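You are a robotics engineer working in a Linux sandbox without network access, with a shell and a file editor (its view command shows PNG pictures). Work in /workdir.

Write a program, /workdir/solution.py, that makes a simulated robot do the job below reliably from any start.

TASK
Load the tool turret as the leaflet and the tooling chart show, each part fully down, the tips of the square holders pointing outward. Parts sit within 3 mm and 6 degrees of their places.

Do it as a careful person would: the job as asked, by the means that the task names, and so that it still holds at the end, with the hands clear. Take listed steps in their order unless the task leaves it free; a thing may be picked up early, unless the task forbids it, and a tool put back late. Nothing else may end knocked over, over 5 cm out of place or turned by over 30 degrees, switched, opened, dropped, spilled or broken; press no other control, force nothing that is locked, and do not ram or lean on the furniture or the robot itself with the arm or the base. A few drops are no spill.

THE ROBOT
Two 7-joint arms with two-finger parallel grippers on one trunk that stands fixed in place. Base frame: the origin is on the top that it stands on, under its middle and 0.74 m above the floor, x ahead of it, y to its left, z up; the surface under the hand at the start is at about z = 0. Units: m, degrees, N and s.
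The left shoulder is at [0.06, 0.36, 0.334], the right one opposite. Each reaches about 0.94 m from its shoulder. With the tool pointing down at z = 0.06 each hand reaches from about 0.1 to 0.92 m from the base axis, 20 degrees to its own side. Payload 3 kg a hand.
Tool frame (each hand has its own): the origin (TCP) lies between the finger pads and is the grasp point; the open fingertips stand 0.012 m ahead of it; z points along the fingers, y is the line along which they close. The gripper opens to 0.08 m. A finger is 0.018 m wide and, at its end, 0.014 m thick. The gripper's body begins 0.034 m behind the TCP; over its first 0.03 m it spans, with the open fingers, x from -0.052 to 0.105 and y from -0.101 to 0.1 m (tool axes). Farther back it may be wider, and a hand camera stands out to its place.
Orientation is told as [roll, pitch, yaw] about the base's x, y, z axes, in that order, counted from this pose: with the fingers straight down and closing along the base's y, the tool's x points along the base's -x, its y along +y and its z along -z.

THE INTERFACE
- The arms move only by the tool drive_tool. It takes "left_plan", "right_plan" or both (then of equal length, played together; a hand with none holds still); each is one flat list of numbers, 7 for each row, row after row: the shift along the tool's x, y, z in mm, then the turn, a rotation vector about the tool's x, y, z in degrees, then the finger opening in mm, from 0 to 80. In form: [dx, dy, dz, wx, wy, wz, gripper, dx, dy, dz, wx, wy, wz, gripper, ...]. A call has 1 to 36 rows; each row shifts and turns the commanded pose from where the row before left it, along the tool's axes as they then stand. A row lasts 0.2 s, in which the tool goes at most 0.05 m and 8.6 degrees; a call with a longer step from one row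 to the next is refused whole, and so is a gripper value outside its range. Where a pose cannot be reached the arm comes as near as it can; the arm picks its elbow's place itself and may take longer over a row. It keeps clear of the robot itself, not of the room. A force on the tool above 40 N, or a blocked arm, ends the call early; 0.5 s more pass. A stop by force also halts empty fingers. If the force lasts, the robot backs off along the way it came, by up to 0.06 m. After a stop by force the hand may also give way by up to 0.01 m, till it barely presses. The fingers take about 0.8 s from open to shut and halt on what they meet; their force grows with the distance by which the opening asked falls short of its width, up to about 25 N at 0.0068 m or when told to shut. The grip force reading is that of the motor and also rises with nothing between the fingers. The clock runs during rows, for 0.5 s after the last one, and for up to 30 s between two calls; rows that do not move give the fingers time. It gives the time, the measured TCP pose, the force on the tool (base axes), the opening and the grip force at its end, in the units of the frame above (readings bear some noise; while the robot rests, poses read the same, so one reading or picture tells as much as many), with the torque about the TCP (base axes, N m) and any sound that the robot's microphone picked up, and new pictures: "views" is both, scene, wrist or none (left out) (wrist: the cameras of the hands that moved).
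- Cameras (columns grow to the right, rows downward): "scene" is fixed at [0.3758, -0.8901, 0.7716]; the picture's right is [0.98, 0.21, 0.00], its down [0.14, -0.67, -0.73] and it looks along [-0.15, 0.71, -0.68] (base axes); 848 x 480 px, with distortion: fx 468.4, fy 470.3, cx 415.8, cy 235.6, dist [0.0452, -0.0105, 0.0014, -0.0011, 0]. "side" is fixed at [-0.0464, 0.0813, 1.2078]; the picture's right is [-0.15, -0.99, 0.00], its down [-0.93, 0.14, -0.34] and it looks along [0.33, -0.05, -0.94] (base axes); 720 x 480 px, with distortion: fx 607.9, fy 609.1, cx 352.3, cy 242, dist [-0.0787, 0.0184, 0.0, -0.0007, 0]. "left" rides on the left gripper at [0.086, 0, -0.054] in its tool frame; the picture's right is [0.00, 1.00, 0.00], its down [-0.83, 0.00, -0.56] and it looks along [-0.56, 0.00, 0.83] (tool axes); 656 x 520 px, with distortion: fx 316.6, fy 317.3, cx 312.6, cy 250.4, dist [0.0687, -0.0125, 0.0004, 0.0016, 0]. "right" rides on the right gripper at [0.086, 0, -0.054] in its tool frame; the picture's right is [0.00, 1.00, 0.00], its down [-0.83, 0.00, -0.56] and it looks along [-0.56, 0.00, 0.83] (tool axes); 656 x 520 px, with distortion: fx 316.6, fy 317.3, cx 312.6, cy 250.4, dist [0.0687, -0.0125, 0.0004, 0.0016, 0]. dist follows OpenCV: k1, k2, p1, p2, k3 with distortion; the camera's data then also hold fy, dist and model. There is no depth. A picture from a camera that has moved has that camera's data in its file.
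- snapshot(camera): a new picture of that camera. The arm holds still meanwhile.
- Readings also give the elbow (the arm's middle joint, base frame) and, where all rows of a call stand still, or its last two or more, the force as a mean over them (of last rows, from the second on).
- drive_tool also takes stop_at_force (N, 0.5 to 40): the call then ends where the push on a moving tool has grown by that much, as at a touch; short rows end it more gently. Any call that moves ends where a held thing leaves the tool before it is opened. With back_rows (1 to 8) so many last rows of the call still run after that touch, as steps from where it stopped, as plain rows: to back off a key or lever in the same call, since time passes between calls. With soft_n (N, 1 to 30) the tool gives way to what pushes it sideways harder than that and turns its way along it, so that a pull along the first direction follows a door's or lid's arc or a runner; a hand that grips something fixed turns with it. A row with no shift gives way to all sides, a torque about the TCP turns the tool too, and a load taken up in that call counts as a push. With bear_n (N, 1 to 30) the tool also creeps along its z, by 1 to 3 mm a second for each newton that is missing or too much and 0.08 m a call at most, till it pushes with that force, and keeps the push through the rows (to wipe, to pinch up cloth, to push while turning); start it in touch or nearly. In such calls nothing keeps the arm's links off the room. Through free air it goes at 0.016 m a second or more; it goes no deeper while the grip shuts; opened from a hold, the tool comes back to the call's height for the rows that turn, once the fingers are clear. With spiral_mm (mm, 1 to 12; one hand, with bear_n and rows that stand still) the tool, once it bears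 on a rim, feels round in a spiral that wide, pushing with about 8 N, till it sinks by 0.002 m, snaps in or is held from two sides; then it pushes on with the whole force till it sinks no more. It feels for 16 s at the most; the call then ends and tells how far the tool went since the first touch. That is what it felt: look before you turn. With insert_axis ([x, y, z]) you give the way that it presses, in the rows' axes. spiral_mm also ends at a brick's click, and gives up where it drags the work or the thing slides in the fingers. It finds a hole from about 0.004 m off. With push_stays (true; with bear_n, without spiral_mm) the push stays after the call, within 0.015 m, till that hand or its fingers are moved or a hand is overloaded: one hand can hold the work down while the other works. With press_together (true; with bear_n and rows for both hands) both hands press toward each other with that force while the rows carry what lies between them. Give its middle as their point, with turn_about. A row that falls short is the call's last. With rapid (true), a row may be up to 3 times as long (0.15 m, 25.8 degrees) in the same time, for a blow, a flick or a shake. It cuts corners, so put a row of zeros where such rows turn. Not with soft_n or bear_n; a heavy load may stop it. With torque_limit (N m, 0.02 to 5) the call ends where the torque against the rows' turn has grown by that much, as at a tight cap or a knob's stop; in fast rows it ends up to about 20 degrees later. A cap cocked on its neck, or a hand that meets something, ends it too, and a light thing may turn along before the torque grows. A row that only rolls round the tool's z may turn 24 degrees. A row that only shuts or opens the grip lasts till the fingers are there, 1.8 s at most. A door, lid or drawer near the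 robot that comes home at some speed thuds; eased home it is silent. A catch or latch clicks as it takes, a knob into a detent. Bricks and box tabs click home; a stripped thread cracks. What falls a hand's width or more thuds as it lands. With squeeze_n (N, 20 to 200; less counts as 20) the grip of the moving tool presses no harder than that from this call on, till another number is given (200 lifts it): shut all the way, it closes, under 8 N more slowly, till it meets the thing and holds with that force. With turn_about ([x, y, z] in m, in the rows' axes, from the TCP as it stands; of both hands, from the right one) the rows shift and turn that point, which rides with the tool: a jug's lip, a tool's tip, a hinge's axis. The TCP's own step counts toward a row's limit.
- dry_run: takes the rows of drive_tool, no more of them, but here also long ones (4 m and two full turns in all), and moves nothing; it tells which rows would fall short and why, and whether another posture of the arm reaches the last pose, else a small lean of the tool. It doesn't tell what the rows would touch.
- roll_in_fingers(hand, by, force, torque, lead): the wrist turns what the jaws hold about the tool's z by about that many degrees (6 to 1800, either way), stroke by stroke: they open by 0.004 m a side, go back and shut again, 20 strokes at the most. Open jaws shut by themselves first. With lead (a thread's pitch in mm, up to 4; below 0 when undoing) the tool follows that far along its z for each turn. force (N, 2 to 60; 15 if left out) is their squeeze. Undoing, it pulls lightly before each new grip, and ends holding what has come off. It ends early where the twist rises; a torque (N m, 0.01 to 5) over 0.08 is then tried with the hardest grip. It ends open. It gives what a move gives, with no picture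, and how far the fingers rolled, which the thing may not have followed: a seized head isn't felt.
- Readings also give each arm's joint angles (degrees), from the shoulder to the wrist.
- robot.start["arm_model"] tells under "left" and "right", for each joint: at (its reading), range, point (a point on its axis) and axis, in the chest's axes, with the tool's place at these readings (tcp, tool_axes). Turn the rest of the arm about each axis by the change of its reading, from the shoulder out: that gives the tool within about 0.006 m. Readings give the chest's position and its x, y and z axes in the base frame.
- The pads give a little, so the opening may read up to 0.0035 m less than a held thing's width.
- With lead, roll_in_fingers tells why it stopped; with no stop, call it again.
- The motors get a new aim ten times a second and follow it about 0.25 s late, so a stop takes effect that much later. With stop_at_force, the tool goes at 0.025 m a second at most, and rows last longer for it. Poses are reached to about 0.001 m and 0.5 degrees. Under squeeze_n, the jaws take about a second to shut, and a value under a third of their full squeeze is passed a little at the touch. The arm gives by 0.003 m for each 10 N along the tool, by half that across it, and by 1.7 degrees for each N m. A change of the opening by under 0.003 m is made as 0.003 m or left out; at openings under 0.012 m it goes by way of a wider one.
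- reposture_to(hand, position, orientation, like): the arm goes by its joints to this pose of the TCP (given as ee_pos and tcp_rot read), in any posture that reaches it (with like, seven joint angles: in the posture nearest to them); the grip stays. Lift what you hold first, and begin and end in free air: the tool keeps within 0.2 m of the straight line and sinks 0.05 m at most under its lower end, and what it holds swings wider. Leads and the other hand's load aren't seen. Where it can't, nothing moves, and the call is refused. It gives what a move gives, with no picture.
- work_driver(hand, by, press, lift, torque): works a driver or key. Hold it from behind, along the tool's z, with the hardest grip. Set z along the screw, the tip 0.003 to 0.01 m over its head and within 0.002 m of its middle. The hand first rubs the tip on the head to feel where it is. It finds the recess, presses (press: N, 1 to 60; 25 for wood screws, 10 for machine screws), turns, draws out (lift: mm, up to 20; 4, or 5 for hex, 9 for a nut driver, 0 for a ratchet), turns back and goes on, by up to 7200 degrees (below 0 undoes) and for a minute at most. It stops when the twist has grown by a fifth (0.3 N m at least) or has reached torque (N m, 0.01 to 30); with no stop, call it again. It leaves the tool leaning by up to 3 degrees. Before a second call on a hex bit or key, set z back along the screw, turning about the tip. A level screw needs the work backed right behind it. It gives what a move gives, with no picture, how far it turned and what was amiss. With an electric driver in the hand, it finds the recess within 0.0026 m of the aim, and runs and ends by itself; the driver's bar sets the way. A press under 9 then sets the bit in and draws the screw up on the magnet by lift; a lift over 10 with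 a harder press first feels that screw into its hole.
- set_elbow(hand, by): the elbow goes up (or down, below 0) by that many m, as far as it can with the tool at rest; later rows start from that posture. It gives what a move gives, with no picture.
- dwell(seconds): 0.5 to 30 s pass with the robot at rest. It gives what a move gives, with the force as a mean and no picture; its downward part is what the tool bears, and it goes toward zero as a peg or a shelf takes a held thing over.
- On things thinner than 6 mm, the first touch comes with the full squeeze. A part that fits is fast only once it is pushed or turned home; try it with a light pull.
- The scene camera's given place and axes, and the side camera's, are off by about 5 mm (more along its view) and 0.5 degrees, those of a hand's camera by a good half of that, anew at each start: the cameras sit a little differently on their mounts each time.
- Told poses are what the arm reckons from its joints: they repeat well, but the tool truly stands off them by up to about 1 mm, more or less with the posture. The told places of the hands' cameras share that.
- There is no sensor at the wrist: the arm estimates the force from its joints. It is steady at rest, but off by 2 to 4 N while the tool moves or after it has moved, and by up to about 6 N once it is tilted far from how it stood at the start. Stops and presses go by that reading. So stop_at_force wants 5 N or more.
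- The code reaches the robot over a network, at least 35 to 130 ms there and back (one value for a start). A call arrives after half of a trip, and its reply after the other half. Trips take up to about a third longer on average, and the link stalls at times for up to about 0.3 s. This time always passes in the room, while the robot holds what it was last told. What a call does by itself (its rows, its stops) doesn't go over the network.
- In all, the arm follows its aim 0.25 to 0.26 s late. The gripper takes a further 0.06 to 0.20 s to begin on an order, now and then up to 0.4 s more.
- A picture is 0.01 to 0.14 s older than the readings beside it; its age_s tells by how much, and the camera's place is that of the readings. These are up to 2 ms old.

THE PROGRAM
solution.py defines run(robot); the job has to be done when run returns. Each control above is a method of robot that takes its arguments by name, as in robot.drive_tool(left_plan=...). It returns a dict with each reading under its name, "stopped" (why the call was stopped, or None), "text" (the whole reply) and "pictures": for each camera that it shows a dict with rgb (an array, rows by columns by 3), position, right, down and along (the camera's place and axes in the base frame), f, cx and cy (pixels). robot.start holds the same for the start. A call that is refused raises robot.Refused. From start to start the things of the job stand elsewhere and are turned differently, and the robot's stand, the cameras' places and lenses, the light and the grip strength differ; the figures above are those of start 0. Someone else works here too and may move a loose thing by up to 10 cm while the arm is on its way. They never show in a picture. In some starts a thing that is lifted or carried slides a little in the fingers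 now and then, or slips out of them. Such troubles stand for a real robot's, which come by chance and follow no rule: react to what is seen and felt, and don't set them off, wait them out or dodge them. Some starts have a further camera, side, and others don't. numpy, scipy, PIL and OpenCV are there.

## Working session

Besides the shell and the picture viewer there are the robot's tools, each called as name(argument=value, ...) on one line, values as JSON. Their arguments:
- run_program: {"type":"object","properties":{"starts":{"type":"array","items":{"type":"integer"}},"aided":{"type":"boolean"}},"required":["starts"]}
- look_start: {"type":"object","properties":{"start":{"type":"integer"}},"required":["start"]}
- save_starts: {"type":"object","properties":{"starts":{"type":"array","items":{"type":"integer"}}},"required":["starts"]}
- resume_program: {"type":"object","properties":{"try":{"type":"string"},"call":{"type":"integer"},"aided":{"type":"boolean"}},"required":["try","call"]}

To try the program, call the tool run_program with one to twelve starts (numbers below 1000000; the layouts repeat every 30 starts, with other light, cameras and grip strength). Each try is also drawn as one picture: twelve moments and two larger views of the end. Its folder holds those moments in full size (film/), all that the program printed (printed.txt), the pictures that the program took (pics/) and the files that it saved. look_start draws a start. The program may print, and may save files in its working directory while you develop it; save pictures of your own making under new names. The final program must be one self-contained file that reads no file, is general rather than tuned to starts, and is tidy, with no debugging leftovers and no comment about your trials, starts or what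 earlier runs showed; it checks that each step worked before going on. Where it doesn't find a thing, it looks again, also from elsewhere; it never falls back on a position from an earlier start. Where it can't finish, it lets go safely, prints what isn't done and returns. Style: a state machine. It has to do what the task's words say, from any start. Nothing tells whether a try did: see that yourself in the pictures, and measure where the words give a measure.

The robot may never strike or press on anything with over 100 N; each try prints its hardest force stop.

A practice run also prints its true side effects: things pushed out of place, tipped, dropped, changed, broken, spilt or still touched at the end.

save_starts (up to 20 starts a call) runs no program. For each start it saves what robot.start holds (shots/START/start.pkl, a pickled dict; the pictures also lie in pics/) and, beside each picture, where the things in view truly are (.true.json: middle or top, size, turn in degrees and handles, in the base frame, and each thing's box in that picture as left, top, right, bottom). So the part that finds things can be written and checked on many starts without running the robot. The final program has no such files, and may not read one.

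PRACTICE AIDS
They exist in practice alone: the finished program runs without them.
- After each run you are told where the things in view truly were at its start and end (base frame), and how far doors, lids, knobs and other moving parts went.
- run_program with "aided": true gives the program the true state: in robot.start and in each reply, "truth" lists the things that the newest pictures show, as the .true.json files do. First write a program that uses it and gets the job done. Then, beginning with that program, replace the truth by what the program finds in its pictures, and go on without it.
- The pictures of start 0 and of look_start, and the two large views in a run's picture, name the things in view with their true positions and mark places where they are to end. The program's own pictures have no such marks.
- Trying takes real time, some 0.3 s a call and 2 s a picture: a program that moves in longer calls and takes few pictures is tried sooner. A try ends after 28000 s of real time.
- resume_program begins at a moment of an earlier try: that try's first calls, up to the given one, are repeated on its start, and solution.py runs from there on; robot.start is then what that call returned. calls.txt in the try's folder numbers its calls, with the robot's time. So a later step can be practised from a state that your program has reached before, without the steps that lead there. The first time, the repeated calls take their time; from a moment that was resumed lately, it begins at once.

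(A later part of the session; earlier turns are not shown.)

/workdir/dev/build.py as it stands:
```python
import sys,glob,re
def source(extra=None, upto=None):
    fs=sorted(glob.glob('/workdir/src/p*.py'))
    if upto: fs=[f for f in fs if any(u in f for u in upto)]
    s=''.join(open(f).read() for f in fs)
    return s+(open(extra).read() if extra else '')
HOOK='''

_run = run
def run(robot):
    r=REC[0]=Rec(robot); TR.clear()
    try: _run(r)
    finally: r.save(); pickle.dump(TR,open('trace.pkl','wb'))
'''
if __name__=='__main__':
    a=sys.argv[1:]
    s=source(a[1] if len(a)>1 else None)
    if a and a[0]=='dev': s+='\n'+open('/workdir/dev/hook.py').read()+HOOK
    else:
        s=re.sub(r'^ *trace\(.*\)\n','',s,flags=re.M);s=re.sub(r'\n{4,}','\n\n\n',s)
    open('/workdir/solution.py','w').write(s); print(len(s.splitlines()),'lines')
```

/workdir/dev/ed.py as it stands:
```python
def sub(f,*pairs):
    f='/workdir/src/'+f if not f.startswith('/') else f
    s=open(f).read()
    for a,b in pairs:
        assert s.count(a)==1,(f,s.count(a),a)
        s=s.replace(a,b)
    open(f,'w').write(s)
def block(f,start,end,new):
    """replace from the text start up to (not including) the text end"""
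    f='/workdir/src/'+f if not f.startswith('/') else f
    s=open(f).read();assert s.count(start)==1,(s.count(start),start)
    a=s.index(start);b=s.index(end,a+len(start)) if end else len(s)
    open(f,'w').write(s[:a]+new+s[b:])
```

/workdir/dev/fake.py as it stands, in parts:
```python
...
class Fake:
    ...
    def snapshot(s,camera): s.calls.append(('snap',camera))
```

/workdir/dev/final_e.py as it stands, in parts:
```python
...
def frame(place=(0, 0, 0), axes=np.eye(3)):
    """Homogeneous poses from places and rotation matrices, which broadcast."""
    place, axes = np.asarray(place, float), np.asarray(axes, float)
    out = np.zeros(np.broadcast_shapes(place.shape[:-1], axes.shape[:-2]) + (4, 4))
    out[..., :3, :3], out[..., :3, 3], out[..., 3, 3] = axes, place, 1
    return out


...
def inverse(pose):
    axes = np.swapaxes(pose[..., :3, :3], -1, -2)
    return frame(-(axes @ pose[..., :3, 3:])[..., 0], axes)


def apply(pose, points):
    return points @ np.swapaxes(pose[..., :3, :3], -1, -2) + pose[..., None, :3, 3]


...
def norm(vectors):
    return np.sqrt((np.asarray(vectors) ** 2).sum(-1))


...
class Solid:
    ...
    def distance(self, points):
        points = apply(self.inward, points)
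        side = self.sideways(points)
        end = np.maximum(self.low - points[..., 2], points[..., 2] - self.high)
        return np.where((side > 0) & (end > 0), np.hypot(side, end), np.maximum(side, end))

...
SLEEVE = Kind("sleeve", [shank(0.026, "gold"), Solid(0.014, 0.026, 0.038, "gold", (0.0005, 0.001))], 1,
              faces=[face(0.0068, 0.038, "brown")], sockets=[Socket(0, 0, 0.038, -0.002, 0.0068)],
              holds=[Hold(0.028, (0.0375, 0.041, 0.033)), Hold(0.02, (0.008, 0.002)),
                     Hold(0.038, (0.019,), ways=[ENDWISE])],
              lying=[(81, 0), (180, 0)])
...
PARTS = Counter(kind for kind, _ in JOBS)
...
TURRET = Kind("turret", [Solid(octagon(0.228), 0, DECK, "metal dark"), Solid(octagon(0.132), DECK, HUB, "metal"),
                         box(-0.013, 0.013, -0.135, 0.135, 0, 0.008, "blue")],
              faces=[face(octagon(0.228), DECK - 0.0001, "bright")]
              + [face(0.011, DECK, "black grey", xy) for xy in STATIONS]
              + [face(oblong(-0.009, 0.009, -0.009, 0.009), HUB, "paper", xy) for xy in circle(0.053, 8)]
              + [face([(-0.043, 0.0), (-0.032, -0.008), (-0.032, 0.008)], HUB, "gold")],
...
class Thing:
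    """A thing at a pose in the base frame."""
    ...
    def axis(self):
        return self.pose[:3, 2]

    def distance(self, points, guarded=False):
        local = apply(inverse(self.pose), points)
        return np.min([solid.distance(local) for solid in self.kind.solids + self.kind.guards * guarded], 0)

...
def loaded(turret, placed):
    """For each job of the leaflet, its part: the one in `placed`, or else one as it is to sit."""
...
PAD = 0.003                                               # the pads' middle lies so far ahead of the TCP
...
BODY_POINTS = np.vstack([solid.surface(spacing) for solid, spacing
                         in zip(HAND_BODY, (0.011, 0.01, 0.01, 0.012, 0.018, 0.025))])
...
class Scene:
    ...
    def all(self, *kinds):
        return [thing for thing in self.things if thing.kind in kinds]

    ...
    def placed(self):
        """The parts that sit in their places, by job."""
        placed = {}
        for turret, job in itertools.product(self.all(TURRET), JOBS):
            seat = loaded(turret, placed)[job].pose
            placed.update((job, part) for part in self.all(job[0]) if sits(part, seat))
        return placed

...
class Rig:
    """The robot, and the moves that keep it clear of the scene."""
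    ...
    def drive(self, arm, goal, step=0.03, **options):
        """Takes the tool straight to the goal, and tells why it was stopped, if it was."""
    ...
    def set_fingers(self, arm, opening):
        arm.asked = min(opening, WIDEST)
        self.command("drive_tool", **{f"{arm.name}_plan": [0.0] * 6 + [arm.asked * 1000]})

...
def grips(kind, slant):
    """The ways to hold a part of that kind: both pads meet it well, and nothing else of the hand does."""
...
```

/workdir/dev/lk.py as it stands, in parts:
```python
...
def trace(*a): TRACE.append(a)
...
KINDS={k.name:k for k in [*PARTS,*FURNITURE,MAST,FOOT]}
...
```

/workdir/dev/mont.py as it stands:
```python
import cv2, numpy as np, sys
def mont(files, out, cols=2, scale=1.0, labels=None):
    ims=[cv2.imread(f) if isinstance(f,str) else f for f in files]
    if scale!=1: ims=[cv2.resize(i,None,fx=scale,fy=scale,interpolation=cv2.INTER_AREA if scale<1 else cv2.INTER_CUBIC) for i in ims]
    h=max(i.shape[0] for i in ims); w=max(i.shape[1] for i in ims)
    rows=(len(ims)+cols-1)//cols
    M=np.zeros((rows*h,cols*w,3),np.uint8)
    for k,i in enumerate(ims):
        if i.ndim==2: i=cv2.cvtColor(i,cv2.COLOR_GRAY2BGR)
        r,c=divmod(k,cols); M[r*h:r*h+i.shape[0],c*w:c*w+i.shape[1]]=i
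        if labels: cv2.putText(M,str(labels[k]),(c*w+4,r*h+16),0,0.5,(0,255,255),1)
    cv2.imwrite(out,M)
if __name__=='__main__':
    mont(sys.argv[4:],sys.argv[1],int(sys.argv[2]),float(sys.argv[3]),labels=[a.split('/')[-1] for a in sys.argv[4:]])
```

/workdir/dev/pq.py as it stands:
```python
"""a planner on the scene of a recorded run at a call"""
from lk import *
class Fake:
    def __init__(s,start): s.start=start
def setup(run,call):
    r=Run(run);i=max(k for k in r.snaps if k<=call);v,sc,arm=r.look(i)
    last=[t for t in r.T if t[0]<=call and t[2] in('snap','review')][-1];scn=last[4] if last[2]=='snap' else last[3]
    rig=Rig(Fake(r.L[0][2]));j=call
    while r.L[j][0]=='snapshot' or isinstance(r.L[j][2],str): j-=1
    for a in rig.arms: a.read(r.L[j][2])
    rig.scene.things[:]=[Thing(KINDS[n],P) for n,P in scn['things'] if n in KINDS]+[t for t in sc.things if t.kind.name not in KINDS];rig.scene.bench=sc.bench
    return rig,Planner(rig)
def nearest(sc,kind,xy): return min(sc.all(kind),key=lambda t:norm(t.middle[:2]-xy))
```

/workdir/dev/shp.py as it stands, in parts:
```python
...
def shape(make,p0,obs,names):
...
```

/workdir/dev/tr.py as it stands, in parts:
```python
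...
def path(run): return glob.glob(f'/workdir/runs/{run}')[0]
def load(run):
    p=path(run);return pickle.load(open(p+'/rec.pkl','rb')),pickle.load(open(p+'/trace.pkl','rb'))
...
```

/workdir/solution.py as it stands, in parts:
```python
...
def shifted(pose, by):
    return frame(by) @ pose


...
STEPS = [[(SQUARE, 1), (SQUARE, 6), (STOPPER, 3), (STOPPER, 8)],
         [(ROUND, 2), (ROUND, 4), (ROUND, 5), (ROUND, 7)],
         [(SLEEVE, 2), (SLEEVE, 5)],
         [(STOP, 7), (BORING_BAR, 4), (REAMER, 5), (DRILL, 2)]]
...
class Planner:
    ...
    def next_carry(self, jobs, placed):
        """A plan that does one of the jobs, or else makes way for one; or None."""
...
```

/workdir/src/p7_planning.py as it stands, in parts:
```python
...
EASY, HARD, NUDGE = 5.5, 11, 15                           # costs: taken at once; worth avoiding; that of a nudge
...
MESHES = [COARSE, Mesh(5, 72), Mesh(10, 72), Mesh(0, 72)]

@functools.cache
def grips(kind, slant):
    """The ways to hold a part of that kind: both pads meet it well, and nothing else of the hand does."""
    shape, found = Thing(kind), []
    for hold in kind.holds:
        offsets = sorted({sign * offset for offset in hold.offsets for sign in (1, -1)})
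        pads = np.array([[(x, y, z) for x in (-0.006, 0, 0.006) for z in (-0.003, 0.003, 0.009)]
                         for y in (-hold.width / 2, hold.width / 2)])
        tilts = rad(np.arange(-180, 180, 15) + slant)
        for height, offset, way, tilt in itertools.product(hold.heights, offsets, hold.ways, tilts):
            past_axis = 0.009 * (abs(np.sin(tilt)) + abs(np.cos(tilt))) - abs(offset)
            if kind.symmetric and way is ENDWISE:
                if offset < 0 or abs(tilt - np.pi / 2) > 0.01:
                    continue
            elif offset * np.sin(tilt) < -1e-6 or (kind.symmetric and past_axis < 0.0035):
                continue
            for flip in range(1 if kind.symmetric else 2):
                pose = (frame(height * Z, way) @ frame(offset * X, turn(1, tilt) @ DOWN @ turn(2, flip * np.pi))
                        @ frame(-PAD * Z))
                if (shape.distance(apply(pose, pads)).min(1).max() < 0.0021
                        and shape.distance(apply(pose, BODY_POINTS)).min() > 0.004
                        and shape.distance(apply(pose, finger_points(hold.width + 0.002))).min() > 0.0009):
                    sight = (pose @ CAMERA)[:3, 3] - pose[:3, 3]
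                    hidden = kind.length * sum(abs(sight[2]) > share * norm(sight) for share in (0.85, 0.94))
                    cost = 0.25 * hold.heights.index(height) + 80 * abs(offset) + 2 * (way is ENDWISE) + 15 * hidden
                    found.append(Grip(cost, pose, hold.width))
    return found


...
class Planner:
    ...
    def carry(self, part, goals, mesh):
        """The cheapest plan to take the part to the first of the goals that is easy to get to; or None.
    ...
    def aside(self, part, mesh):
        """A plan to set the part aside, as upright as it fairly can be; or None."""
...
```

resume_program(try="048_start296", call=109, aided=true)

```text
start 296: the program ran to its end; ended at 228 s after 5 calls; force stops 0; side effects: none; picture: runs/051_start296/film.png
truly, at the start (base frame, m): round tool holder middle [0.179, 0.259, 0.034], turned -172.0 degrees; round tool holder middle [0.092, 0.074, 0.034], turned -60.0 degrees; round tool holder middle [0.214, -0.305, 0.034], turned 176.0 degrees; round tool holder middle [0.382, -0.384, 0.034], turned 147.0 degrees; square tool holder middle [0.08, -0.124, 0.033], turned 75.0 degrees; square tool holder middle [0.463, -0.401, 0.033], turned 0.0 degrees; blanking stopper middle [0.171, -0.087, 0.022], turned 160.0 degrees; blanking stopper middle [0.469, -0.53, 0.022], turned -49.0 degrees; reducing sleeve middle [0.127, 0.185, 0.019], turned -155.0 degrees; reducing sleeve middle [0.194, -0.251, 0.019], turned -103.0 degrees; twist drill middle [0.39, 0.232, 0.062], turned -112.0 degrees; reamer middle [0.344, -0.602, 0.049], turned -95.0 degrees; boring bar middle [0.441, 0.211, 0.05], turned -112.0 degrees; stock stop middle [0.157, -0.572, 0.034], turned -11.0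 degrees; leaflet middle [0.575, -0.095, 0.133], turned -89.0 degrees; tooling chart middle [0.647, -0.588, 0.133], turned -84.0 degrees
truly, at the end (base frame, m): round tool holder middle [0.179, 0.259, 0.034], turned -172.0 degrees; round tool holder middle [0.092, 0.074, 0.034], turned -60.0 degrees; round tool holder middle [0.159, -0.72, 0.034], turned 86.0 degrees; round tool holder middle [0.382, -0.384, 0.034], turned 147.0 degrees; square tool holder middle [0.08, -0.124, 0.033], turned 75.0 degrees; square tool holder middle [0.463, -0.401, 0.033], turned 0.0 degrees; blanking stopper middle [0.171, -0.087, 0.022], turned 160.0 degrees; blanking stopper middle [0.469, -0.53, 0.022], turned -49.0 degrees; reducing sleeve middle [0.127, 0.185, 0.019], turned -155.0 degrees; reducing sleeve middle [0.205, -0.246, 0.013], turned -21.0 degrees; twist drill middle [0.39, 0.232, 0.062], turned -112.0 degrees; reamer middle [0.344, -0.602, 0.049], turned -95.0 degrees; boring bar middle [0.441, 0.211, 0.05], turned -112.0 degrees; stock stop middle [0.157, -0.572, 0.034], turned -11.0 degrees; holder stand middle [0.295, -0.475, 0.019], turned -90.0 degrees; holder stand middle [0.295, 0.075, 0.019], turned -90.0 degrees
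tool [[ 0.1635 -0.9322  0.3228  0.1749]
 [-0.9272 -0.257  -0.2726 -0.2094]
 [ 0.3371 -0.2548 -0.9063  0.0269]
 [ 0.      0.      0.      1.    ]] 0.0436
start {'name': 'reducing sleeve', 'centre': [0.127, 0.185, 0.019], 'size': [0.028, 0.028, 0.038], 'yaw': -155.0, 'tilt': 0, 'foot_top_z': [0.0, 0.038]}
start {'name': 'reducing sleeve', 'centre': [0.184, -0.231, 0.013], 'size': [0.028, 0.028, 0.038], 'yaw': -151.0, 'tilt': 81, 'foot_top_z': [-0.01, 0.035]}
start opening 0.0436
light {'name': 'reducing sleeve', 'centre': [0.127, 0.185, 0.019], 'size': [0.028, 0.028, 0.038], 'yaw': -155.0, 'tilt': 0, 'foot_top_z': [0.0, 0.038]}
light {'name': 'reducing sleeve', 'centre': [0.185, -0.232, 0.013], 'size': [0.028, 0.028, 0.038], 'yaw': -152.0, 'tilt': 81, 'foot_top_z': [-0.01, 0.035]}
light opening 0.0272
shut {'name': 'reducing sleeve', 'centre': [0.127, 0.185, 0.019], 'size': [0.028, 0.028, 0.038], 'yaw': -155.0, 'tilt': 0, 'foot_top_z': [0.0, 0.038]}
shut {'name': 'reducing sleeve', 'centre': [0.205, -0.246, 0.013], 'size': [0.028, 0.028, 0.038], 'yaw': -21.0, 'tilt': 81, 'foot_top_z': [-0.008, 0.033]}
shut opening 0.0
```

View /workdir/view/a.png

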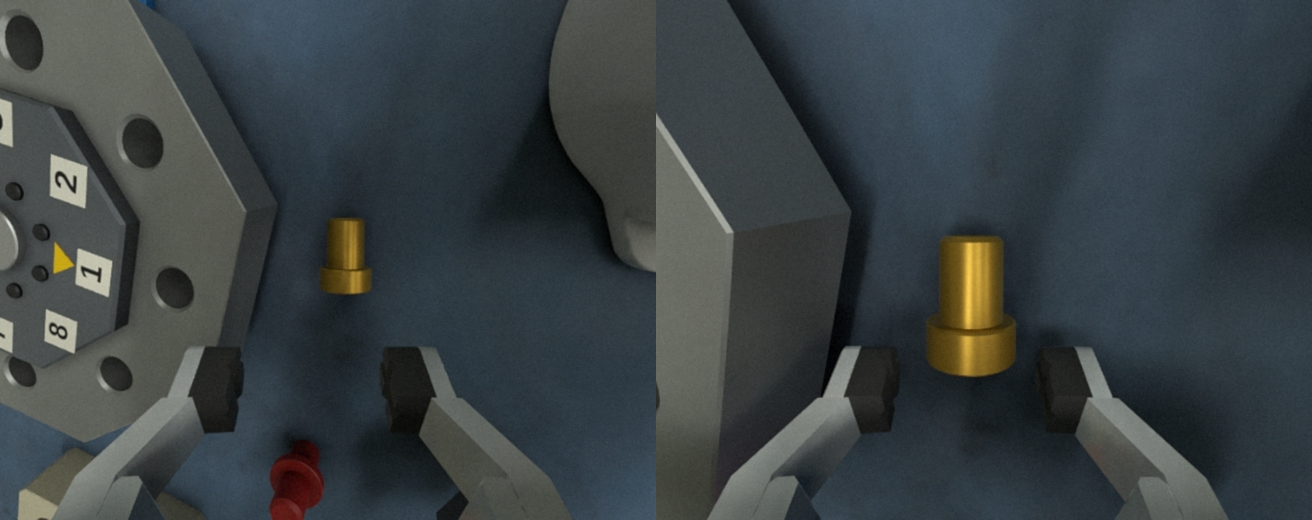

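```bash
cd /workdir && cp dev/final_e.py solution.py; cd dev; cat hook.py | head -60; cat lk.py | head -50; sed -n '/^class Solid/,/^def /p' ../src/p1_geometry.py; ls ../runs | sed 's/_start.*//' | uniq -c | tr '\n' ' '; ls ../runs/*/trace.pkl | wc -l
```

```text
"""Recorder proxy for development runs."""
import pickle, time, numpy as np
class Rec:
    def __init__(s,robot):
        s._r=robot; s.start=robot.start; s.Refused=robot.Refused; s.log=[('start',{},s._slim(robot.start),0,0)]; s.n=0; s.t0=time.time()
    def _slim(s,r):
        r=dict(r)
        if 'pictures' in r: r['pictures']={c:{k:v for k,v in p.items() if k!='rgb'} for c,p in r['pictures'].items()}
        return r
    def __getattr__(s,name):
        f=getattr(s._r,name)
        def call(**kw):
            t=time.time()
            try: r=f(**kw)
            except s.Refused as e:
                s.log.append((name,kw,str(e),t-s.t0,time.time()-t)); raise
            s.log.append((name,kw,s._slim(r),t-s.t0,time.time()-t)); return r
        return call
    def save(s): pickle.dump(s.log,open('rec.pkl','wb'))

TR=[];REC=[None]
def slim(x):
    n=type(x).__name__
    if n=='Thing': return (x.kind.name,x.pose.copy())
    if n=='Verdict': return np.array(x,float)
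    if n=='Scene': return dict(things=[slim(t) for t in x.things],bench=None if x.bench is None else x.bench.kind.vertices)
    if n=='View': return dict(arm=x.arm.name,mount=x.arm.mount.copy(),white=x.arm.white,load=slim(x.arm.load))
    if n=='Plan': return dict(cost=x.cost,arm=x.arm.name,part=slim(x.part),width=x.width,tool=x.pick.tool,hover=x.pick.hover,goal=x.goal,job=x.job and x.job[1])
    if isinstance(x,np.ndarray): return x.copy()
    return x
def trace(*a):
    TR.append((len(REC[0].log)-1,time.process_time(),*map(slim,a)))
"""Rebuild the looks of a recorded run."""
import sys,time,os,glob,pickle;sys.path.insert(0,'/workdir/dev')
from build import source
from mont import mont
import tr as TRM
TRACE=[]
def trace(*a): TRACE.append(a)
exec(compile(source(),'sol','exec'))
np.set_printoptions(precision=2,suppress=True,linewidth=190)
KINDS={k.name:k for k in [*PARTS,*FURNITURE,MAST,FOOT]}
class Run:
    def __init__(s,run):
        s.p=TRM.path(run);s.L,s.T=TRM.load(run)
        files=[f for f in sorted(glob.glob(s.p+'/pics/*.png'),key=lambda f:int(os.path.basename(f).split('_')[0])) if not os.path.basename(f).startswith('000_')]
        idx=[i for i,l in enumerate(s.L) if l[0]=='snapshot'];s.files=dict(zip(idx[::-1],files[::-1]));s.snaps={t[0]:t for t in s.T if t[2]=='snap'}
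    def look(s,i,arms=None,reach=None):
        _,_,_,v,scn,*rr=s.snaps[i];j=i;reach=reach or (rr[0] if rr else 0.13 if v['load'] else np.inf)
        while s.L[j][0]=='snapshot' or isinstance(s.L[j][2],str): j-=1
        own=arms is None
        arms=arms or [Arm(h,s.L[0][2]) for h in('left','right')]
        for a in arms: a.read(s.L[j][2])
        k=int(v['arm']=='right');arm=arms[k]
        if own: arm.mount=v['mount'];arm.white=v['white']
        arm.load=v['load'] and Thing(KINDS[v['load'][0]],v['load'][1])
        p=dict(s.L[i][2]['pictures'][arm.name]);p['rgb']=cv2.imread(s.files[i])[:,:,::-1].copy()
        view=View(arm,arms[1-k],p,reach)
        if arm.white is not None: view.develop()
        sc=Scene(arms);sc.things[:]=[Thing(KINDS[n],P) for n,P in scn['things'] if n in KINDS];sc.things+=[Thing(prop(t.kind),t.pose) for t in sc.all(*BOARDS)]
        if scn['bench'] is not None:
            lo,hi=scn['bench'].min(0),scn['bench'].max(0);sc.bench=Thing(Kind('bench',[box(lo[0],hi[0],lo[1],hi[1],-0.001,0,'bench')]));sc.things.append(Thing(Kind('wall',[box(hi[0]+0.015,1,lo[1],hi[1],0,0.9)])))
        view.truth=s.L[i][2].get('truth') or []
        return view,sc,arm
def draw(view,things,z=1,crop=None,dots=True,others=None):
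    im=np.ascontiguousarray(cv2.resize(view.rgb[:,:,::-1],None,fx=z,fy=z,interpolation=cv2.INTER_CUBIC));m=cv2.resize(view.open*1,None,fx=z,fy=z,interpolation=0)==0;im[m]=im[m]*0.7
    for t in things if dots else []:
        p,n,c=view.outline(t,others or things)
        for u,v in ((view.project(apply(t.pose,p))+0.5)*z).astype(int): im[v,u]=(0,255,0) if t.kind in PARTS else (255,0,255)
    if crop: x,y,w,h=(int(c*z) for c in crop);im=im[y:y+h,x:x+w]
    return im
if __name__=='__main__':
    r=Run(sys.argv[1]);ims=[]
    full='-f' in sys.argv
    for i in [int(x) for x in sys.argv[2:] if x[0]!='-']:
        v,sc,arm=r.look(i);th=sc.things+([Thing(arm.load.kind,v.tool@arm.load.pose)] if arm.load else [])
        ims.append(draw(v,th) if full else draw(v,th,2,(215,200,200,290)))
    mont(ims,'/workdir/view/a.png',3 if full else 4)
class Solid:
    """A cylinder (section: a radius) or a convex prism (section: corners) in its own frame."""

    def __init__(self, section, low, high, colour="any", bevels=(0.0, 0.0), pose=np.eye(4), taper=1):
        self.round = np.isscalar(section)
        self.corners = circle(section, 48) if self.round else np.asarray(section, float)
        self.radius = norm(self.corners).max()
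        self.low, self.high, self.colour = low, high, colour
        self.pose, self.inward = pose, inverse(pose)
        sides = np.roll(self.corners, -1, 0) - self.corners
        self.normals = np.c_[sides[:, 1], -sides[:, 0]] / norm(sides)[:, None]
        self.offsets = (self.normals * self.corners).sum(1)
        rings = []
        for z, bevel, way in zip((low, high), bevels, (1, -taper)):
            rings.append(at_height(self.corners, z + way * bevel))
            if bevel:
                rings.append(at_height(self.corners * (1 - bevel / self.offsets.min()), z))
        self.vertices = apply(pose, np.vstack(rings))
        self.middle = (self.vertices.min(0) + self.vertices.max(0)) / 2

    def surface(self, spacing):
        """Points all over the surface."""
        def steps(a, b):
            return np.linspace(a, b, int(np.ceil(norm(np.atleast_1d(b - a)) / spacing)) + 1)
        if self.round:
            rim = circle(self.radius, max(8, int(2 * np.pi * self.radius / spacing)))
        else:
            rim = np.vstack([steps(a, b)[:-1] for a, b in zip(self.corners, np.roll(self.corners, -1, 0))])
        grid = np.array(list(itertools.product(*map(steps, rim.min(0), rim.max(0)))))
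        grid = grid[self.sideways(grid) < -spacing / 3]
        layers = [at_height(rim, z) for z in steps(self.low, self.high)]
        return apply(self.pose, np.vstack(layers + [at_height(grid, self.low), at_height(grid, self.high)]))

    def sideways(self, points):
        if self.round:
            return np.hypot(points[..., 0], points[..., 1]) - self.radius
        return functools.reduce(np.maximum, (points[..., 0] * nx + points[..., 1] * ny - offset
                                             for (nx, ny), offset in zip(self.normals, self.offsets)))

    def distance(self, points):
        points = apply(self.inward, points)
        side = self.sideways(points)
        end = np.maximum(self.low - points[..., 2], points[..., 2] - self.high)
        return np.where((side > 0) & (end > 0), np.hypot(side, end), np.maximum(side, end))

    def entry(self, cameras, rays, grown=0.0):
        """The depth at which each ray (3, n) of cameras at these poses meets the solid, else inf."""
        cameras = (self.inward @ cameras).astype(np.float32)
        ox, oy, oz = np.moveaxis(cameras[..., :3, 3:], -2, 0)
        rx, ry, rz = np.moveaxis(cameras[..., :3, :3], -2, 0) @ rays + 1e-9
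        ends = [(float(z) - oz) / rz for z in (self.low - grown, self.high + grown)]
        near, far = np.minimum(*ends), np.maximum(*ends)
        if self.round:
            a, b = rx * rx + ry * ry, ox * rx + oy * ry
            root = np.sqrt(np.maximum(b * b - a * (ox * ox + oy * oy - float(self.radius + grown) ** 2), 0))
            near, far = np.maximum(near, (-b - root) / a), np.minimum(far, (root - b) / a)
        else:
            for (nx, ny), offset in zip(self.normals.tolist(), self.offsets.tolist()):
                rate = rx * nx + ry * ny + 3e-13
                reach = (offset + grown - ox * nx - oy * ny) / rate
                near = np.maximum(near, reach * (rate < 0))
                far = np.minimum(far, np.where(rate > 0, reach, np.inf))
        return np.where((near < far) & (near > 0) & (self.high - self.low > -2 * grown), near, np.inf)


def box(x0, x1, y0, y1, low, high, colour="any"):
      1 002       1 004       1 005       1 006       2 007      12 008       9 009       9 010       2 011       1 012       6 013       2 014       1 015       6 016       2 017       4 018       1 019       1 020       1 021       6 022       8 023       8 024       6 025      10 026      10 027       1 028       1 029       1 030      10 031      10 032      10 033       1 034       1 035       1 036       1 037      10 038      10 039      10 040       1 041       1 042       1 043       4 044      10 045       1 046       1 047      10 048      10 049      10 050       1 051 88
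```

```bash
cd /workdir/dev && export OMP_NUM_THREADS=1 OPENBLAS_NUM_THREADS=1 && cat > bite.py <<'E'
from lk import *
G=np.mgrid[-0.009:0.00901:0.0005,-0.009:0.00901:0.0005].reshape(2,-1).T
INSET=0.009-abs(G).max(1)
def bite0(kind,pose,width):
    out=[]
    for y in(-width/2,width/2):
        d=Thing(kind).distance(apply(pose,np.c_[G[:,0],0*G[:,0]+y,G[:,1]+PAD]))
        ok=d<0.00002
        out.append(INSET[ok].max() if ok.any() else -0.001)
    return min(out)
if __name__=='__main__':
    for kind in PARTS:
        for w in sorted({g.width for g in grips(kind,0)}):
            b=np.array([bite0(kind,g.pose,g.width) for g in grips(kind,0) if g.width==w])*1000
            print(kind.name,w,len(b),np.histogram(b,[-2,-0.1,0.9,1.9,2.9,3.9,5.9,10])[0])
    rows=[]
    for f in sorted(glob.glob('/workdir/runs/0[2-4]*/trace.pkl')):
        T=pickle.load(open(f,'rb'));plan=None
        for i,t in enumerate(T):
            if t[2]=='plan': plan=t[3]
            if t[2]=='grip' and plan and plan['width'] and plan['part'][0] in KINDS:
                k=KINDS[plan['part'][0]];P=plan['part'][1];b=bite0(k,inverse(P)@plan['tool'],plan['width'])
                tro=[]
                for u in T[i+1:]:
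                    if u[2]=='plan': break
                    if u[2]=='trouble': tro.append(u[4][:40])
                rows.append((k.name,plan['width'],b*1000,P[2,2],tro,f.split('/')[-2],t[0]))
    pickle.dump(rows,open('/tmp/bites.pkl','wb'))
    for lo,hi in zip([-2,-0.1,0.9,1.9,2.9,3.9,5.9],[-0.1,0.9,1.9,2.9,3.9,5.9,10]):
        r=[x for x in rows if lo<x[2]<=hi]
        print(f'bite {lo}..{hi}: n={len(r)} notclosed={sum(any("did not close" in t for t in x[4]) for x in r)} slipped={sum(any("slipped" in t or "stopped (" in t for t in x[4]) for x in r)} other={sum(any("short" in t or "swung" in t for t in x[4]) for x in r)}',dict(Counter((x[0][:6],'up' if x[3]>.99 else 'ly') for x in r)) if hi<5 else '')
E
time python bite.py
```

```text
square holder 0.012 22 [ 0  0  0  0  0  0 22]
square holder 0.02 57 [ 0  0  0  0  0  0 57]
square holder 0.04 452 [  0   0   0   0   0  24 428]
square holder 0.064 36 [36  0  0  0  0  0  0]
red stopper 0.02 214 [  0   0   0   0  40  62 112]
red stopper 0.044 3 [0 0 0 0 0 0 3]
round holder 0.02 81 [ 0  0  0  0 16 20 45]
round holder 0.039 189 [  0   0   0   0  42  16 131]
round holder 0.068 3 [0 0 0 0 0 0 3]
sleeve 0.02 109 [ 0  0  0  0 22 24 63]
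sleeve 0.028 155 [ 0  0  6  8 20 44 77]
sleeve 0.038 3 [0 0 0 0 0 0 3]
stock stop 0.02 128 [ 0  0  0  0 24 30 74]
stock stop 0.032 138 [ 0  0  0  0 29 30 79]
stock stop 0.068 3 [0 0 0 0 0 0 3]
boring bar 0.014 132 [ 0  0  0  0 27 30 75]
boring bar 0.02 126 [ 0  0  0  0 28 26 72]
reamer 0.012 122 [ 0  0  0  0 26 26 70]
reamer 0.013 135 [ 0  0  0  0 27 30 78]
twist drill 0.012 275 [  0   0   0   0  55  62 158]
bite -2..-0.1: n=2 notclosed=0 slipped=1 other=0 {('square', 'ly'): 2}
bite -0.1..0.9: n=0 notclosed=0 slipped=0 other=0 {}
bite 0.9..1.9: n=4 notclosed=0 slipped=1 other=0 {('sleeve', 'ly'): 3, ('sleeve', 'up'): 1}
bite 1.9..2.9: n=6 notclosed=0 slipped=0 other=0 {('sleeve', 'up'): 4, ('sleeve', 'ly'): 2}
bite 2.9..3.9: n=31 notclosed=1 slipped=2 other=2 {('stock ', 'ly'): 3, ('red st', 'ly'): 15, ('round ', 'ly'): 7, ('red st', 'up'): 4, ('sleeve', 'ly'): 1, ('twist ', 'ly'): 1}
bite 3.9..5.9: n=34 notclosed=0 slipped=1 other=3 
bite 5.9..10: n=989 notclosed=1 slipped=24 other=6 
real	0m3.682s
user	0m3.320s
sys	0m0.152s
```

```bash
cd /workdir/dev && export OMP_NUM_THREADS=1 OPENBLAS_NUM_THREADS=1 && cp ../src/p7_planning.py /tmp/p7_old.py && cat mcp.py && python - <<'E'
import pickle
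for r in pickle.load(open('/tmp/bites.pkl','rb')):
    if 0<r[2]<2.9: print(r)
E
cat > hard.py <<'E'
"""next_carry in scenes where a shallow grip was chosen"""
from pq import *
from bite import bite0
cases=[(r[5],r[6]) for r in pickle.load(open('/tmp/bites.pkl','rb')) if 0<r[2]<2.9]
for run,call in cases:
    T=pickle.load(open(f'/workdir/runs/{run}/trace.pkl','rb'))
    t=[t for t in T if t[2]=='plan' and t[0]<=call][-1]
    rig,pl=setup(run,t[0]);sc=rig.scene;placed=sc.placed()
    old=t[3];part=nearest(sc,SLEEVE,old['part'][1][:2,3]);part.pose=old['part'][1]
    t0=time.time();out=[]
    seats=loaded(sc.all(TURRET)[0],placed)
    for mesh in MESHES:
        p=pl.carry(part,[seats[SLEEVE,old['job']].pose],mesh) if old['job'] else pl.aside(part,mesh)
        out.append(p and (round(p.cost,1),round(1000*bite0(SLEEVE,inverse(part.pose)@p.pick.tool,p.width),1)))
        if p and p.cost<HARD: break
    print(run,t[0],part.middle*100,round(part.axis[2],2),'job',old['job'],'was',round(old['cost'],1),'now',out,f'{time.time()-t0:.0f}s',flush=True)
E
python - <<'E'
import sys;sys.path.insert(0,'/workdir/dev')
from ed import *
sub('p7_planning.py',
('''@functools.cache
def grips(kind, slant):''','''def bite(part, tool, width):
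    """How far inside their rims both pads meet the part. One that is held near a rim is squeezed out."""
    spots = np.mgrid[-0.009:0.0091:0.0005, 0:1, -0.009:0.0091:0.0005].reshape(3, -1).T
    gaps = np.array([part.distance(apply(tool, spots + (0, y, PAD))) for y in (-width / 2, width / 2)])
    touching = gaps < np.minimum(gaps.min(1, keepdims=True), 0.0021) + 0.00002
    return (touching * (0.009 - abs(spots).max(1))).max(1).min()


@functools.cache
def grips(kind, slant):'''),
('''        pads = np.array([[(x, y, z) for x in (-0.006, 0, 0.006) for z in (-0.003, 0.003, 0.009)]
                         for y in (-hold.width / 2, hold.width / 2)])
''',''),
('''            past_axis = 0.009 * (abs(np.sin(tilt)) + abs(np.cos(tilt))) - abs(offset)
''',''),
('''            elif offset * np.sin(tilt) < -1e-6 or (kind.symmetric and past_axis < 0.0035):''','''            elif offset * np.sin(tilt) < -1e-6:'''),
('''                if (shape.distance(apply(pose, pads)).min(1).max() < 0.0021
                        and shape.distance(apply(pose, BODY_POINTS)).min() > 0.004
''','''                if (bite(shape, pose, hold.width) > 0.0032 and shape.distance(apply(pose, BODY_POINTS)).min() > 0.004
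'''))
E
python bite.py | head -21; python hard.py
```

```text
"""the planner alone through whole jobs, with parts shifted now and then: mcp.py SEED layouts..."""
from pq import *
seed=int(sys.argv[1])
runs={}
for d in sorted(glob.glob('/workdir/runs/0[23]*')):
    if os.path.exists(d+'/trace.pkl') and d.split('/')[-1][:3] in('026','027','031','038','039'): runs[int(d.split('start')[-1])%30]=d.split('/')[-1]
for lay in map(int,sys.argv[2:]):
    rng=np.random.default_rng(seed*100+lay);T=TRM.load(runs[lay])[1]
    first=[t[0] for t in T if t[2]=='plan'][0];call=[t[0] for t in T if t[2]=='snap' and t[0]>first][0]
    rig,pl=setup(runs[lay],call);sc=rig.scene;t0=time.time();log=[];moves=set()
    for p in sc.all(*PARTS):
        if not sc.socketed(p.pose): p.pose=shifted(p.pose,np.r_[rng.normal(0,0.0007,2),0])
    for n in range(45):
        placed=sc.placed();steps=[[j for j in s if j not in placed] for s in STEPS]
        if not any(steps): break
        jobs=next(filter(None,steps));t1=time.time();plan=pl.next_carry(jobs,placed)
        if not plan:
            log.append(('NONE',[(p.kind.name,p.middle.round(3).tolist(),p in moves) for p in sc.all(*dict(jobs)) if p not in placed.values()],round(time.time()-t1)))
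            pickle.dump((runs[lay],call,[(t.kind.name,t.pose) for t in sc.things]),open(f'/tmp/none_{seed}_{lay}.pkl','wb'));break
        p=plan.part
        if p not in moves and not sc.socketed(p.pose) and not pl.shifts[p] and rng.random()<0.5:
            for _ in range(30):
                a=rng.uniform(0,6.28);P=shifted(p.pose,rng.uniform(0.03,0.1)*np.array([np.cos(a),np.sin(a),0]))
                pts=apply(P,p.kind.surface)
                if min(t.distance(pts).min() for t in sc.without(p))>0.01 and sc.bench.kind.key.sideways(P[:3,3])<-0.03: p.pose=P;break
            moves.add(p);continue
        if plan.cost>HARD or time.time()-t1>15: log.append((p.kind.name,p.middle[:2].round(3).tolist(),round(float(plan.cost),1),'nudge' if not plan.width else 'job' if plan.job else 'aside',round(time.time()-t1)))
        if plan.width: p.pose=np.reshape(plan.goal,(-1,4,4))[0];pl.shifts[p]+=not plan.job
        else: sc.in_vain.append(p.middle);p.pose=shifted(p.pose,plan.goal*(1-0.012/norm(plan.goal)))
        moves.add(p)
    print(lay,'done' if len(sc.placed())==14 else 'FAILED',n,round(time.time()-t0),log,flush=True)
('sleeve', 0.028, np.float64(2.4999999999999987), np.float64(1.0), [], '023_start127', 370)
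('sleeve', 0.028, np.float64(0.9999999999999974), np.float64(0.15643446504023084), ['(test) dropped the sleeve'], '025_start141', 681)
('sleeve', 0.028, np.float64(1.4999999999999978), np.float64(-0.04108100708255656), [], '031_start223', 344)
('sleeve', 0.028, np.float64(2.4999999999999987), np.float64(0.9999999999999997), [], '031_start226', 303)
('sleeve', 0.028, np.float64(2.4999999999999987), np.float64(0.9862920371859523), [], '034_start244', 219)
('sleeve', 0.028, np.float64(2.4999999999999987), np.float64(0.9999999999999998), [], '038_start253', 303)
('sleeve', 0.028, np.float64(2.4999999999999987), np.float64(0.9999999999999998), [], '038_start256', 244)
('sleeve', 0.028, np.float64(2.4999999999999987), np.float64(0.9868992389058459), [], '044_start274', 310)
('sleeve', 0.028, np.float64(1.4999999999999978), np.float64(0.9999999999999994), ['the left arm was stopped (stopped (left '], '044_start279', 289)
('sleeve', 0.028, np.float64(1.4999999999999978), np.float64(-0.02800881129976535), [], '044_start279', 309)
square holder 0.012 22 [ 0  0  0  0  0  0 22]
square holder 0.02 57 [ 0  0  0  0  0  0 57]
square holder 0.04 452 [  0   0   0   0   0  24 428]
square holder 0.064 36 [36  0  0  0  0  0  0]
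red stopper 0.02 212 [  0   0   0   0  38  62 112]
red stopper 0.044 3 [0 0 0 0 0 0 3]
round holder 0.02 81 [ 0  0  0  0 16 20 45]
round holder 0.039 189 [  0   0   0   0  42  16 131]
round holder 0.068 3 [0 0 0 0 0 0 3]
sleeve 0.02 109 [ 0  0  0  0 22 24 63]
sleeve 0.028 141 [ 0  0  0  0 20 44 77]
sleeve 0.038 3 [0 0 0 0 0 0 3]
stock stop 0.02 128 [ 0  0  0  0 24 30 74]
stock stop 0.032 138 [ 0  0  0  0 29 30 79]
stock stop 0.068 3 [0 0 0 0 0 0 3]
boring bar 0.014 132 [ 0  0  0  0 27 30 75]
boring bar 0.02 126 [ 0  0  0  0 28 26 72]
reamer 0.012 122 [ 0  0  0  0 26 26 70]
reamer 0.013 135 [ 0  0  0  0 27 30 78]
twist drill 0.012 275 [  0   0   0   0  55  62 158]
bite -2..-0.1: n=2 notclosed=0 slipped=1 other=0 {('square', 'ly'): 2}
023_start127 363 [20.99 -2.93  1.91] 1.0 job 5 was 5.7 now [(np.float64(8.2), np.float64(4.0))] 2s
025_start141 671 [ 28.37 -30.3    1.27] 0.16 job 5 was 9.5 now [(np.float64(17.9), np.float64(4.0)), (np.float64(9.9), np.float64(4.0))] 11s
031_start223 337 [ 42.03 -21.13  10.25] -0.04 job 5 was 5.8 now [(np.float64(7.8), np.float64(4.0))] 8s
031_start226 295 [10.03 23.7   1.91] 1.0 job 2 was 5.0 now [(np.float64(5.1), np.float64(4.0))] 2s
034_start244 197 [21.24 38.21  2.1 ] 0.99 job 5 was 7.4 now [(np.float64(7.6), np.float64(6.5))] 2s
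038_start253 296 [8.1  2.02 1.91] 1.0 job 5 was 6.4 now [(np.float64(6.5), np.float64(4.0))] 3s
038_start256 231 [10.03 23.57  1.91] 1.0 job 2 was 5.3 now [(np.float64(5.4), np.float64(4.0))] 2s
044_start274 289 [21.23 38.25  2.09] 0.99 job 5 was 7.6 now [(np.float64(7.3), np.float64(6.5))] 2s
044_start279 278 [19.39 38.58  1.91] 1.0 job 5 was 8.6 now [(np.float64(8.6), np.float64(4.0))] 4s
044_start279 301 [24.99 24.72  4.77] -0.03 job 5 was 7.3 now [None, (np.float64(9.3), np.float64(4.0))] 9s
```

```bash
cd /workdir && cat > dev/x296.py <<'E'


def run(robot):
    rig = Rig(robot); arm = rig.arms[1]
    np.set_printoptions(precision=4, suppress=True)
    def truth():
        r = robot.snapshot(camera="right")
        return [(t['centre'], t['yaw'], t['tilt']) for t in r["truth"] if 'sleeve' in t['name'] and t['centre'][1] < 0]
    arm.asked = opening = arm.opening
    home = arm.pose
    axis = np.array([-0.27, 0.95, 0.156]); axis /= norm(axis)
    side = np.cross(Z, axis); side /= norm(side)
    part = Thing(SLEEVE, frame(np.array([0.184, -0.231, 0.013]) - 0.019 * axis, np.c_[np.cross(side, axis), side, axis]))
    for dx, dz in ((7, 2), (6, 1), (5, 0.5), (4, 0), (3, 0), (2, 0), (1, 0), (0, 0)):
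        goal = home @ frame((dx / 1000, 0, dz / 1000))
        rig.drive(arm, goal, 0.003)
        b = bite(part, arm.pose, 0.028)
        rig.set_fingers(arm, 0.026); light = arm.opening
        rig.set_fingers(arm, 0)
        print(dx, dz, 'bite', round(b * 1000, 1), 'light', light, 'shut', arm.opening, truth())
        if arm.opening < 0.02: break
        rig.set_fingers(arm, opening)
E
python dev/build.py final dev/x296.py
```

```text
2291 lines
```

resume_program(try="048_start296", call=109, aided=true)

```text
start 296: the program ran to its end; ended at 237 s after 14 calls; force stops 0; side effects: none; picture: runs/052_start296/film.png
truly, at the start (base frame, m): round tool holder middle [0.179, 0.259, 0.034], turned -172.0 degrees; round tool holder middle [0.092, 0.074, 0.034], turned -60.0 degrees; round tool holder middle [0.214, -0.305, 0.034], turned 176.0 degrees; round tool holder middle [0.382, -0.384, 0.034], turned 147.0 degrees; square tool holder middle [0.08, -0.124, 0.033], turned 75.0 degrees; square tool holder middle [0.463, -0.401, 0.033], turned 0.0 degrees; blanking stopper middle [0.171, -0.087, 0.022], turned 160.0 degrees; blanking stopper middle [0.469, -0.53, 0.022], turned -49.0 degrees; reducing sleeve middle [0.127, 0.185, 0.019], turned -155.0 degrees; reducing sleeve middle [0.194, -0.251, 0.019], turned -103.0 degrees; twist drill middle [0.39, 0.232, 0.062], turned -112.0 degrees; reamer middle [0.344, -0.602, 0.049], turned -95.0 degrees; boring bar middle [0.441, 0.211, 0.05], turned -112.0 degrees; stock stop middle [0.157, -0.572, 0.034], turned -11.0 degrees; leaflet middle [0.575, -0.095, 0.133], turned -89.0 degrees; tooling chart middle [0.647, -0.588, 0.133], turned -84.0 degrees
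truly, at the end (base frame, m): round tool holder middle [0.179, 0.259, 0.034], turned -172.0 degrees; round tool holder middle [0.092, 0.074, 0.034], turned -60.0 degrees; round tool holder middle [0.159, -0.72, 0.034], turned 86.0 degrees; round tool holder middle [0.382, -0.384, 0.034], turned 147.0 degrees; square tool holder middle [0.08, -0.124, 0.033], turned 75.0 degrees; square tool holder middle [0.463, -0.401, 0.033], turned 0.0 degrees; blanking stopper middle [0.171, -0.087, 0.022], turned 160.0 degrees; blanking stopper middle [0.469, -0.53, 0.022], turned -49.0 degrees; reducing sleeve middle [0.127, 0.185, 0.019], turned -155.0 degrees; reducing sleeve middle [0.182, -0.303, 0.013], turned -93.0 degrees; twist drill middle [0.39, 0.232, 0.062], turned -112.0 degrees; reamer middle [0.344, -0.602, 0.049], turned -95.0 degrees; boring bar middle [0.441, 0.211, 0.05], turned -112.0 degrees; stock stop middle [0.157, -0.572, 0.034], turned -11.0 degrees; holder stand middle [0.295, -0.475, 0.019], turned -90.0 degrees; holder stand middle [0.295, 0.075, 0.019], turned -90.0 degrees
7 2 bite -0.0 light 0.0276 shut 0.0272 [([0.185, -0.232, 0.013], -152.0, 81)]
6 1 bite -0.0 light 0.0276 shut 0.0272 [([0.185, -0.232, 0.013], -152.0, 81)]
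5 0.5 bite -0.0 light 0.0246 shut 0.0 [([0.183, -0.303, 0.013], -94.0, 81)]
```

```bash
cd /workdir && python dev/build.py final && python dev/lint.py && cp solution.py dev/final_f.py && diff dev/final_e.py dev/final_f.py; sed -n '/^def bite/,/^def cheapest/p' solution.py
```

```text
2269 lines
2269 lines; 0 over 120
1532a1533,1540
> def bite(part, tool, width):
>     """How far inside their rims both pads meet the part. One that is held near a rim is squeezed out."""
>     spots = np.mgrid[-0.009:0.0091:0.0005, 0:1, -0.009:0.0091:0.0005].reshape(3, -1).T
>     gaps = np.array([part.distance(apply(tool, spots + (0, y, PAD))) for y in (-width / 2, width / 2)])
>     touching = gaps < np.minimum(gaps.min(1, keepdims=True), 0.0021) + 0.00002
>     return (touching * (0.009 - abs(spots).max(1))).max(1).min()
> 
> 
1539,1540d1546
<         pads = np.array([[(x, y, z) for x in (-0.006, 0, 0.006) for z in (-0.003, 0.003, 0.009)]
<                          for y in (-hold.width / 2, hold.width / 2)])
1543d1548
<             past_axis = 0.009 * (abs(np.sin(tilt)) + abs(np.cos(tilt))) - abs(offset)
1547c1552
<             elif offset * np.sin(tilt) < -1e-6 or (kind.symmetric and past_axis < 0.0035):
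---
>             elif offset * np.sin(tilt) < -1e-6:
1552,1553c1557
<                 if (shape.distance(apply(pose, pads)).min(1).max() < 0.0021
<                         and shape.distance(apply(pose, BODY_POINTS)).min() > 0.004
---
>                 if (bite(shape, pose, hold.width) > 0.0032 and shape.distance(apply(pose, BODY_POINTS)).min() > 0.004
def bite(part, tool, width):
    """How far inside their rims both pads meet the part. One that is held near a rim is squeezed out."""
    spots = np.mgrid[-0.009:0.0091:0.0005, 0:1, -0.009:0.0091:0.0005].reshape(3, -1).T
    gaps = np.array([part.distance(apply(tool, spots + (0, y, PAD))) for y in (-width / 2, width / 2)])
    touching = gaps < np.minimum(gaps.min(1, keepdims=True), 0.0021) + 0.00002
    return (touching * (0.009 - abs(spots).max(1))).max(1).min()


@functools.cache
def grips(kind, slant):
    """The ways to hold a part of that kind: both pads meet it well, and nothing else of the hand does."""
    shape, found = Thing(kind), []
    for hold in kind.holds:
        offsets = sorted({sign * offset for offset in hold.offsets for sign in (1, -1)})
        tilts = rad(np.arange(-180, 180, 15) + slant)
        for height, offset, way, tilt in itertools.product(hold.heights, offsets, hold.ways, tilts):
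            if kind.symmetric and way is ENDWISE:
                if offset < 0 or abs(tilt - np.pi / 2) > 0.01:
                    continue
            elif offset * np.sin(tilt) < -1e-6:
                continue
            for flip in range(1 if kind.symmetric else 2):
                pose = (frame(height * Z, way) @ frame(offset * X, turn(1, tilt) @ DOWN @ turn(2, flip * np.pi))
                        @ frame(-PAD * Z))
                if (bite(shape, pose, hold.width) > 0.0032 and shape.distance(apply(pose, BODY_POINTS)).min() > 0.004
                        and shape.distance(apply(pose, finger_points(hold.width + 0.002))).min() > 0.0009):
                    sight = (pose @ CAMERA)[:3, 3] - pose[:3, 3]
                    hidden = kind.length * sum(abs(sight[2]) > share * norm(sight) for share in (0.85, 0.94))
                    cost = 0.25 * hold.heights.index(height) + 80 * abs(offset) + 2 * (way is ENDWISE) + 15 * hidden
                    found.append(Grip(cost, pose, hold.width))
    return found


def cheapest(options):
```

resume_program(try="048_start296", call=102)

```text
start 296: the program ran to its end; ended at 1036 s after 494 calls; force stops 0; side effects: none; picture: runs/053_start296/film.png
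truly, at the start (base frame, m): round tool holder middle [0.179, 0.259, 0.034], turned -172.0 degrees; round tool holder middle [0.092, 0.074, 0.034], turned -60.0 degrees; round tool holder middle [0.214, -0.305, 0.034], turned 176.0 degrees; round tool holder middle [0.382, -0.384, 0.034], turned 147.0 degrees; square tool holder middle [0.08, -0.124, 0.033], turned 75.0 degrees; square tool holder middle [0.463, -0.401, 0.033], turned 0.0 degrees; blanking stopper middle [0.171, -0.087, 0.022], turned 160.0 degrees; blanking stopper middle [0.469, -0.53, 0.022], turned -49.0 degrees; reducing sleeve middle [0.127, 0.185, 0.019], turned -155.0 degrees; reducing sleeve middle [0.194, -0.251, 0.019], turned -103.0 degrees; twist drill middle [0.39, 0.232, 0.062], turned -112.0 degrees; reamer middle [0.344, -0.602, 0.049], turned -95.0 degrees; boring bar middle [0.441, 0.211, 0.05], turned -112.0 degrees; stock stop middle [0.157, -0.572, 0.034], turned -11.0 degrees; leaflet middle [0.575, -0.095, 0.133], turned -89.0 degrees; tooling chart middle [0.647, -0.588, 0.133], turned -84.0 degrees
truly, at the end (base frame, m): round tool holder middle [0.426, -0.2, 0.058], turned 172.0 degrees; round tool holder middle [0.279, -0.261, 0.058], turned -123.0 degrees; round tool holder middle [0.34, -0.114, 0.058], turned -126.0 degrees; round tool holder middle [0.401, -0.261, 0.058], turned 118.0 degrees; square tool holder middle [0.242, -0.2, 0.057], turned -180.0 degrees; square tool holder middle [0.409, -0.131, 0.057], turned 45.0 degrees; blanking stopper middle [0.34, -0.286, 0.058], turned -93.0 degrees; blanking stopper middle [0.279, -0.139, 0.058], turned 41.0 degrees; reducing sleeve middle [0.279, -0.261, 0.085], turned -112.0 degrees; reducing sleeve middle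 [0.425, -0.2, 0.085], turned 131.0 degrees; twist drill middle [0.28, -0.261, 0.122], turned -107.0 degrees; reamer middle [0.425, -0.2, 0.109], turned -15.0 degrees; boring bar middle [0.401, -0.261, 0.11], turned 30.0 degrees; stock stop middle [0.341, -0.114, 0.098], turned 72.0 degrees; tool stand middle [0.344, -0.602, 0.016], turned -95.0 degrees
carry: the left arm was stopped (stopped (left hand): the held thing left the tool; the commanded pose is now the measured one)
The turret is loaded.
```

```bash
cd /workdir/dev && export OMP_NUM_THREADS=1 OPENBLAS_NUM_THREADS=1 && cmp ../solution.py final_f.py && python - <<'E'
import importlib.util,time
def load(n):
    s=importlib.util.spec_from_file_location(n,f'/workdir/dev/{n}.py');m=importlib.util.module_from_spec(s);s.loader.exec_module(m);return m
e,f=load('final_e'),load('final_f')
for sl in(0,5,10):
    t=time.time();new=[len(f.grips(k,sl)) for k in f.PARTS];t=time.time()-t
    print(sl,[len(e.grips(k,sl)) for k in e.PARTS],new,round(t,1))
E
python - <<'E'
from pq import *
import tr
T=TRM.load('047')[1];call=[t[0] for t in T if t[2]=='plan'][0]
rig,pl=setup('047',call);sc=rig.scene;placed=sc.placed();part=nearest(sc,SLEEVE,(0.187,0.408));P=part.pose
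jobs=next(filter(None,[[j for j in s if j not in placed] for s in STEPS]));rng=np.random.default_rng(0)
for i in range(4):
    part.pose=shifted(P,np.r_[rng.normal(0,0.001,2),0]);t=time.time();p=pl.next_carry(jobs,placed)
    print(part.middle*100,p and (p.part.kind.name,round(p.cost,1),p.width,p.job and p.job[1]),round(time.time()-t))
E
```

```text
0 [567, 217, 273, 267, 269, 258, 257, 275] [567, 215, 273, 253, 269, 258, 257, 275] 2.5
5 [542, 204, 276, 276, 275, 266, 278, 295] [542, 180, 252, 239, 248, 232, 244, 257] 2.2
10 [540, 204, 277, 276, 277, 268, 276, 289] [540, 180, 253, 239, 250, 234, 242, 251] 2.1Traceback (most recent call last):
  File "<stdin>", line 3, in <module>
  File "/workdir/dev/tr.py", line 9, in load
    p=path(run);return pickle.load(open(p+'/rec.pkl','rb')),pickle.load(open(p+'/trace.pkl','rb'))
  File "/workdir/dev/tr.py", line 7, in path
    def path(run): return glob.glob(f'/workdir/runs/{run}')[0]
                          ~~~~~~~~~~~~~~~~~~~~~~~~~~~~~~~~~^^^
IndexError: list index out of range
```

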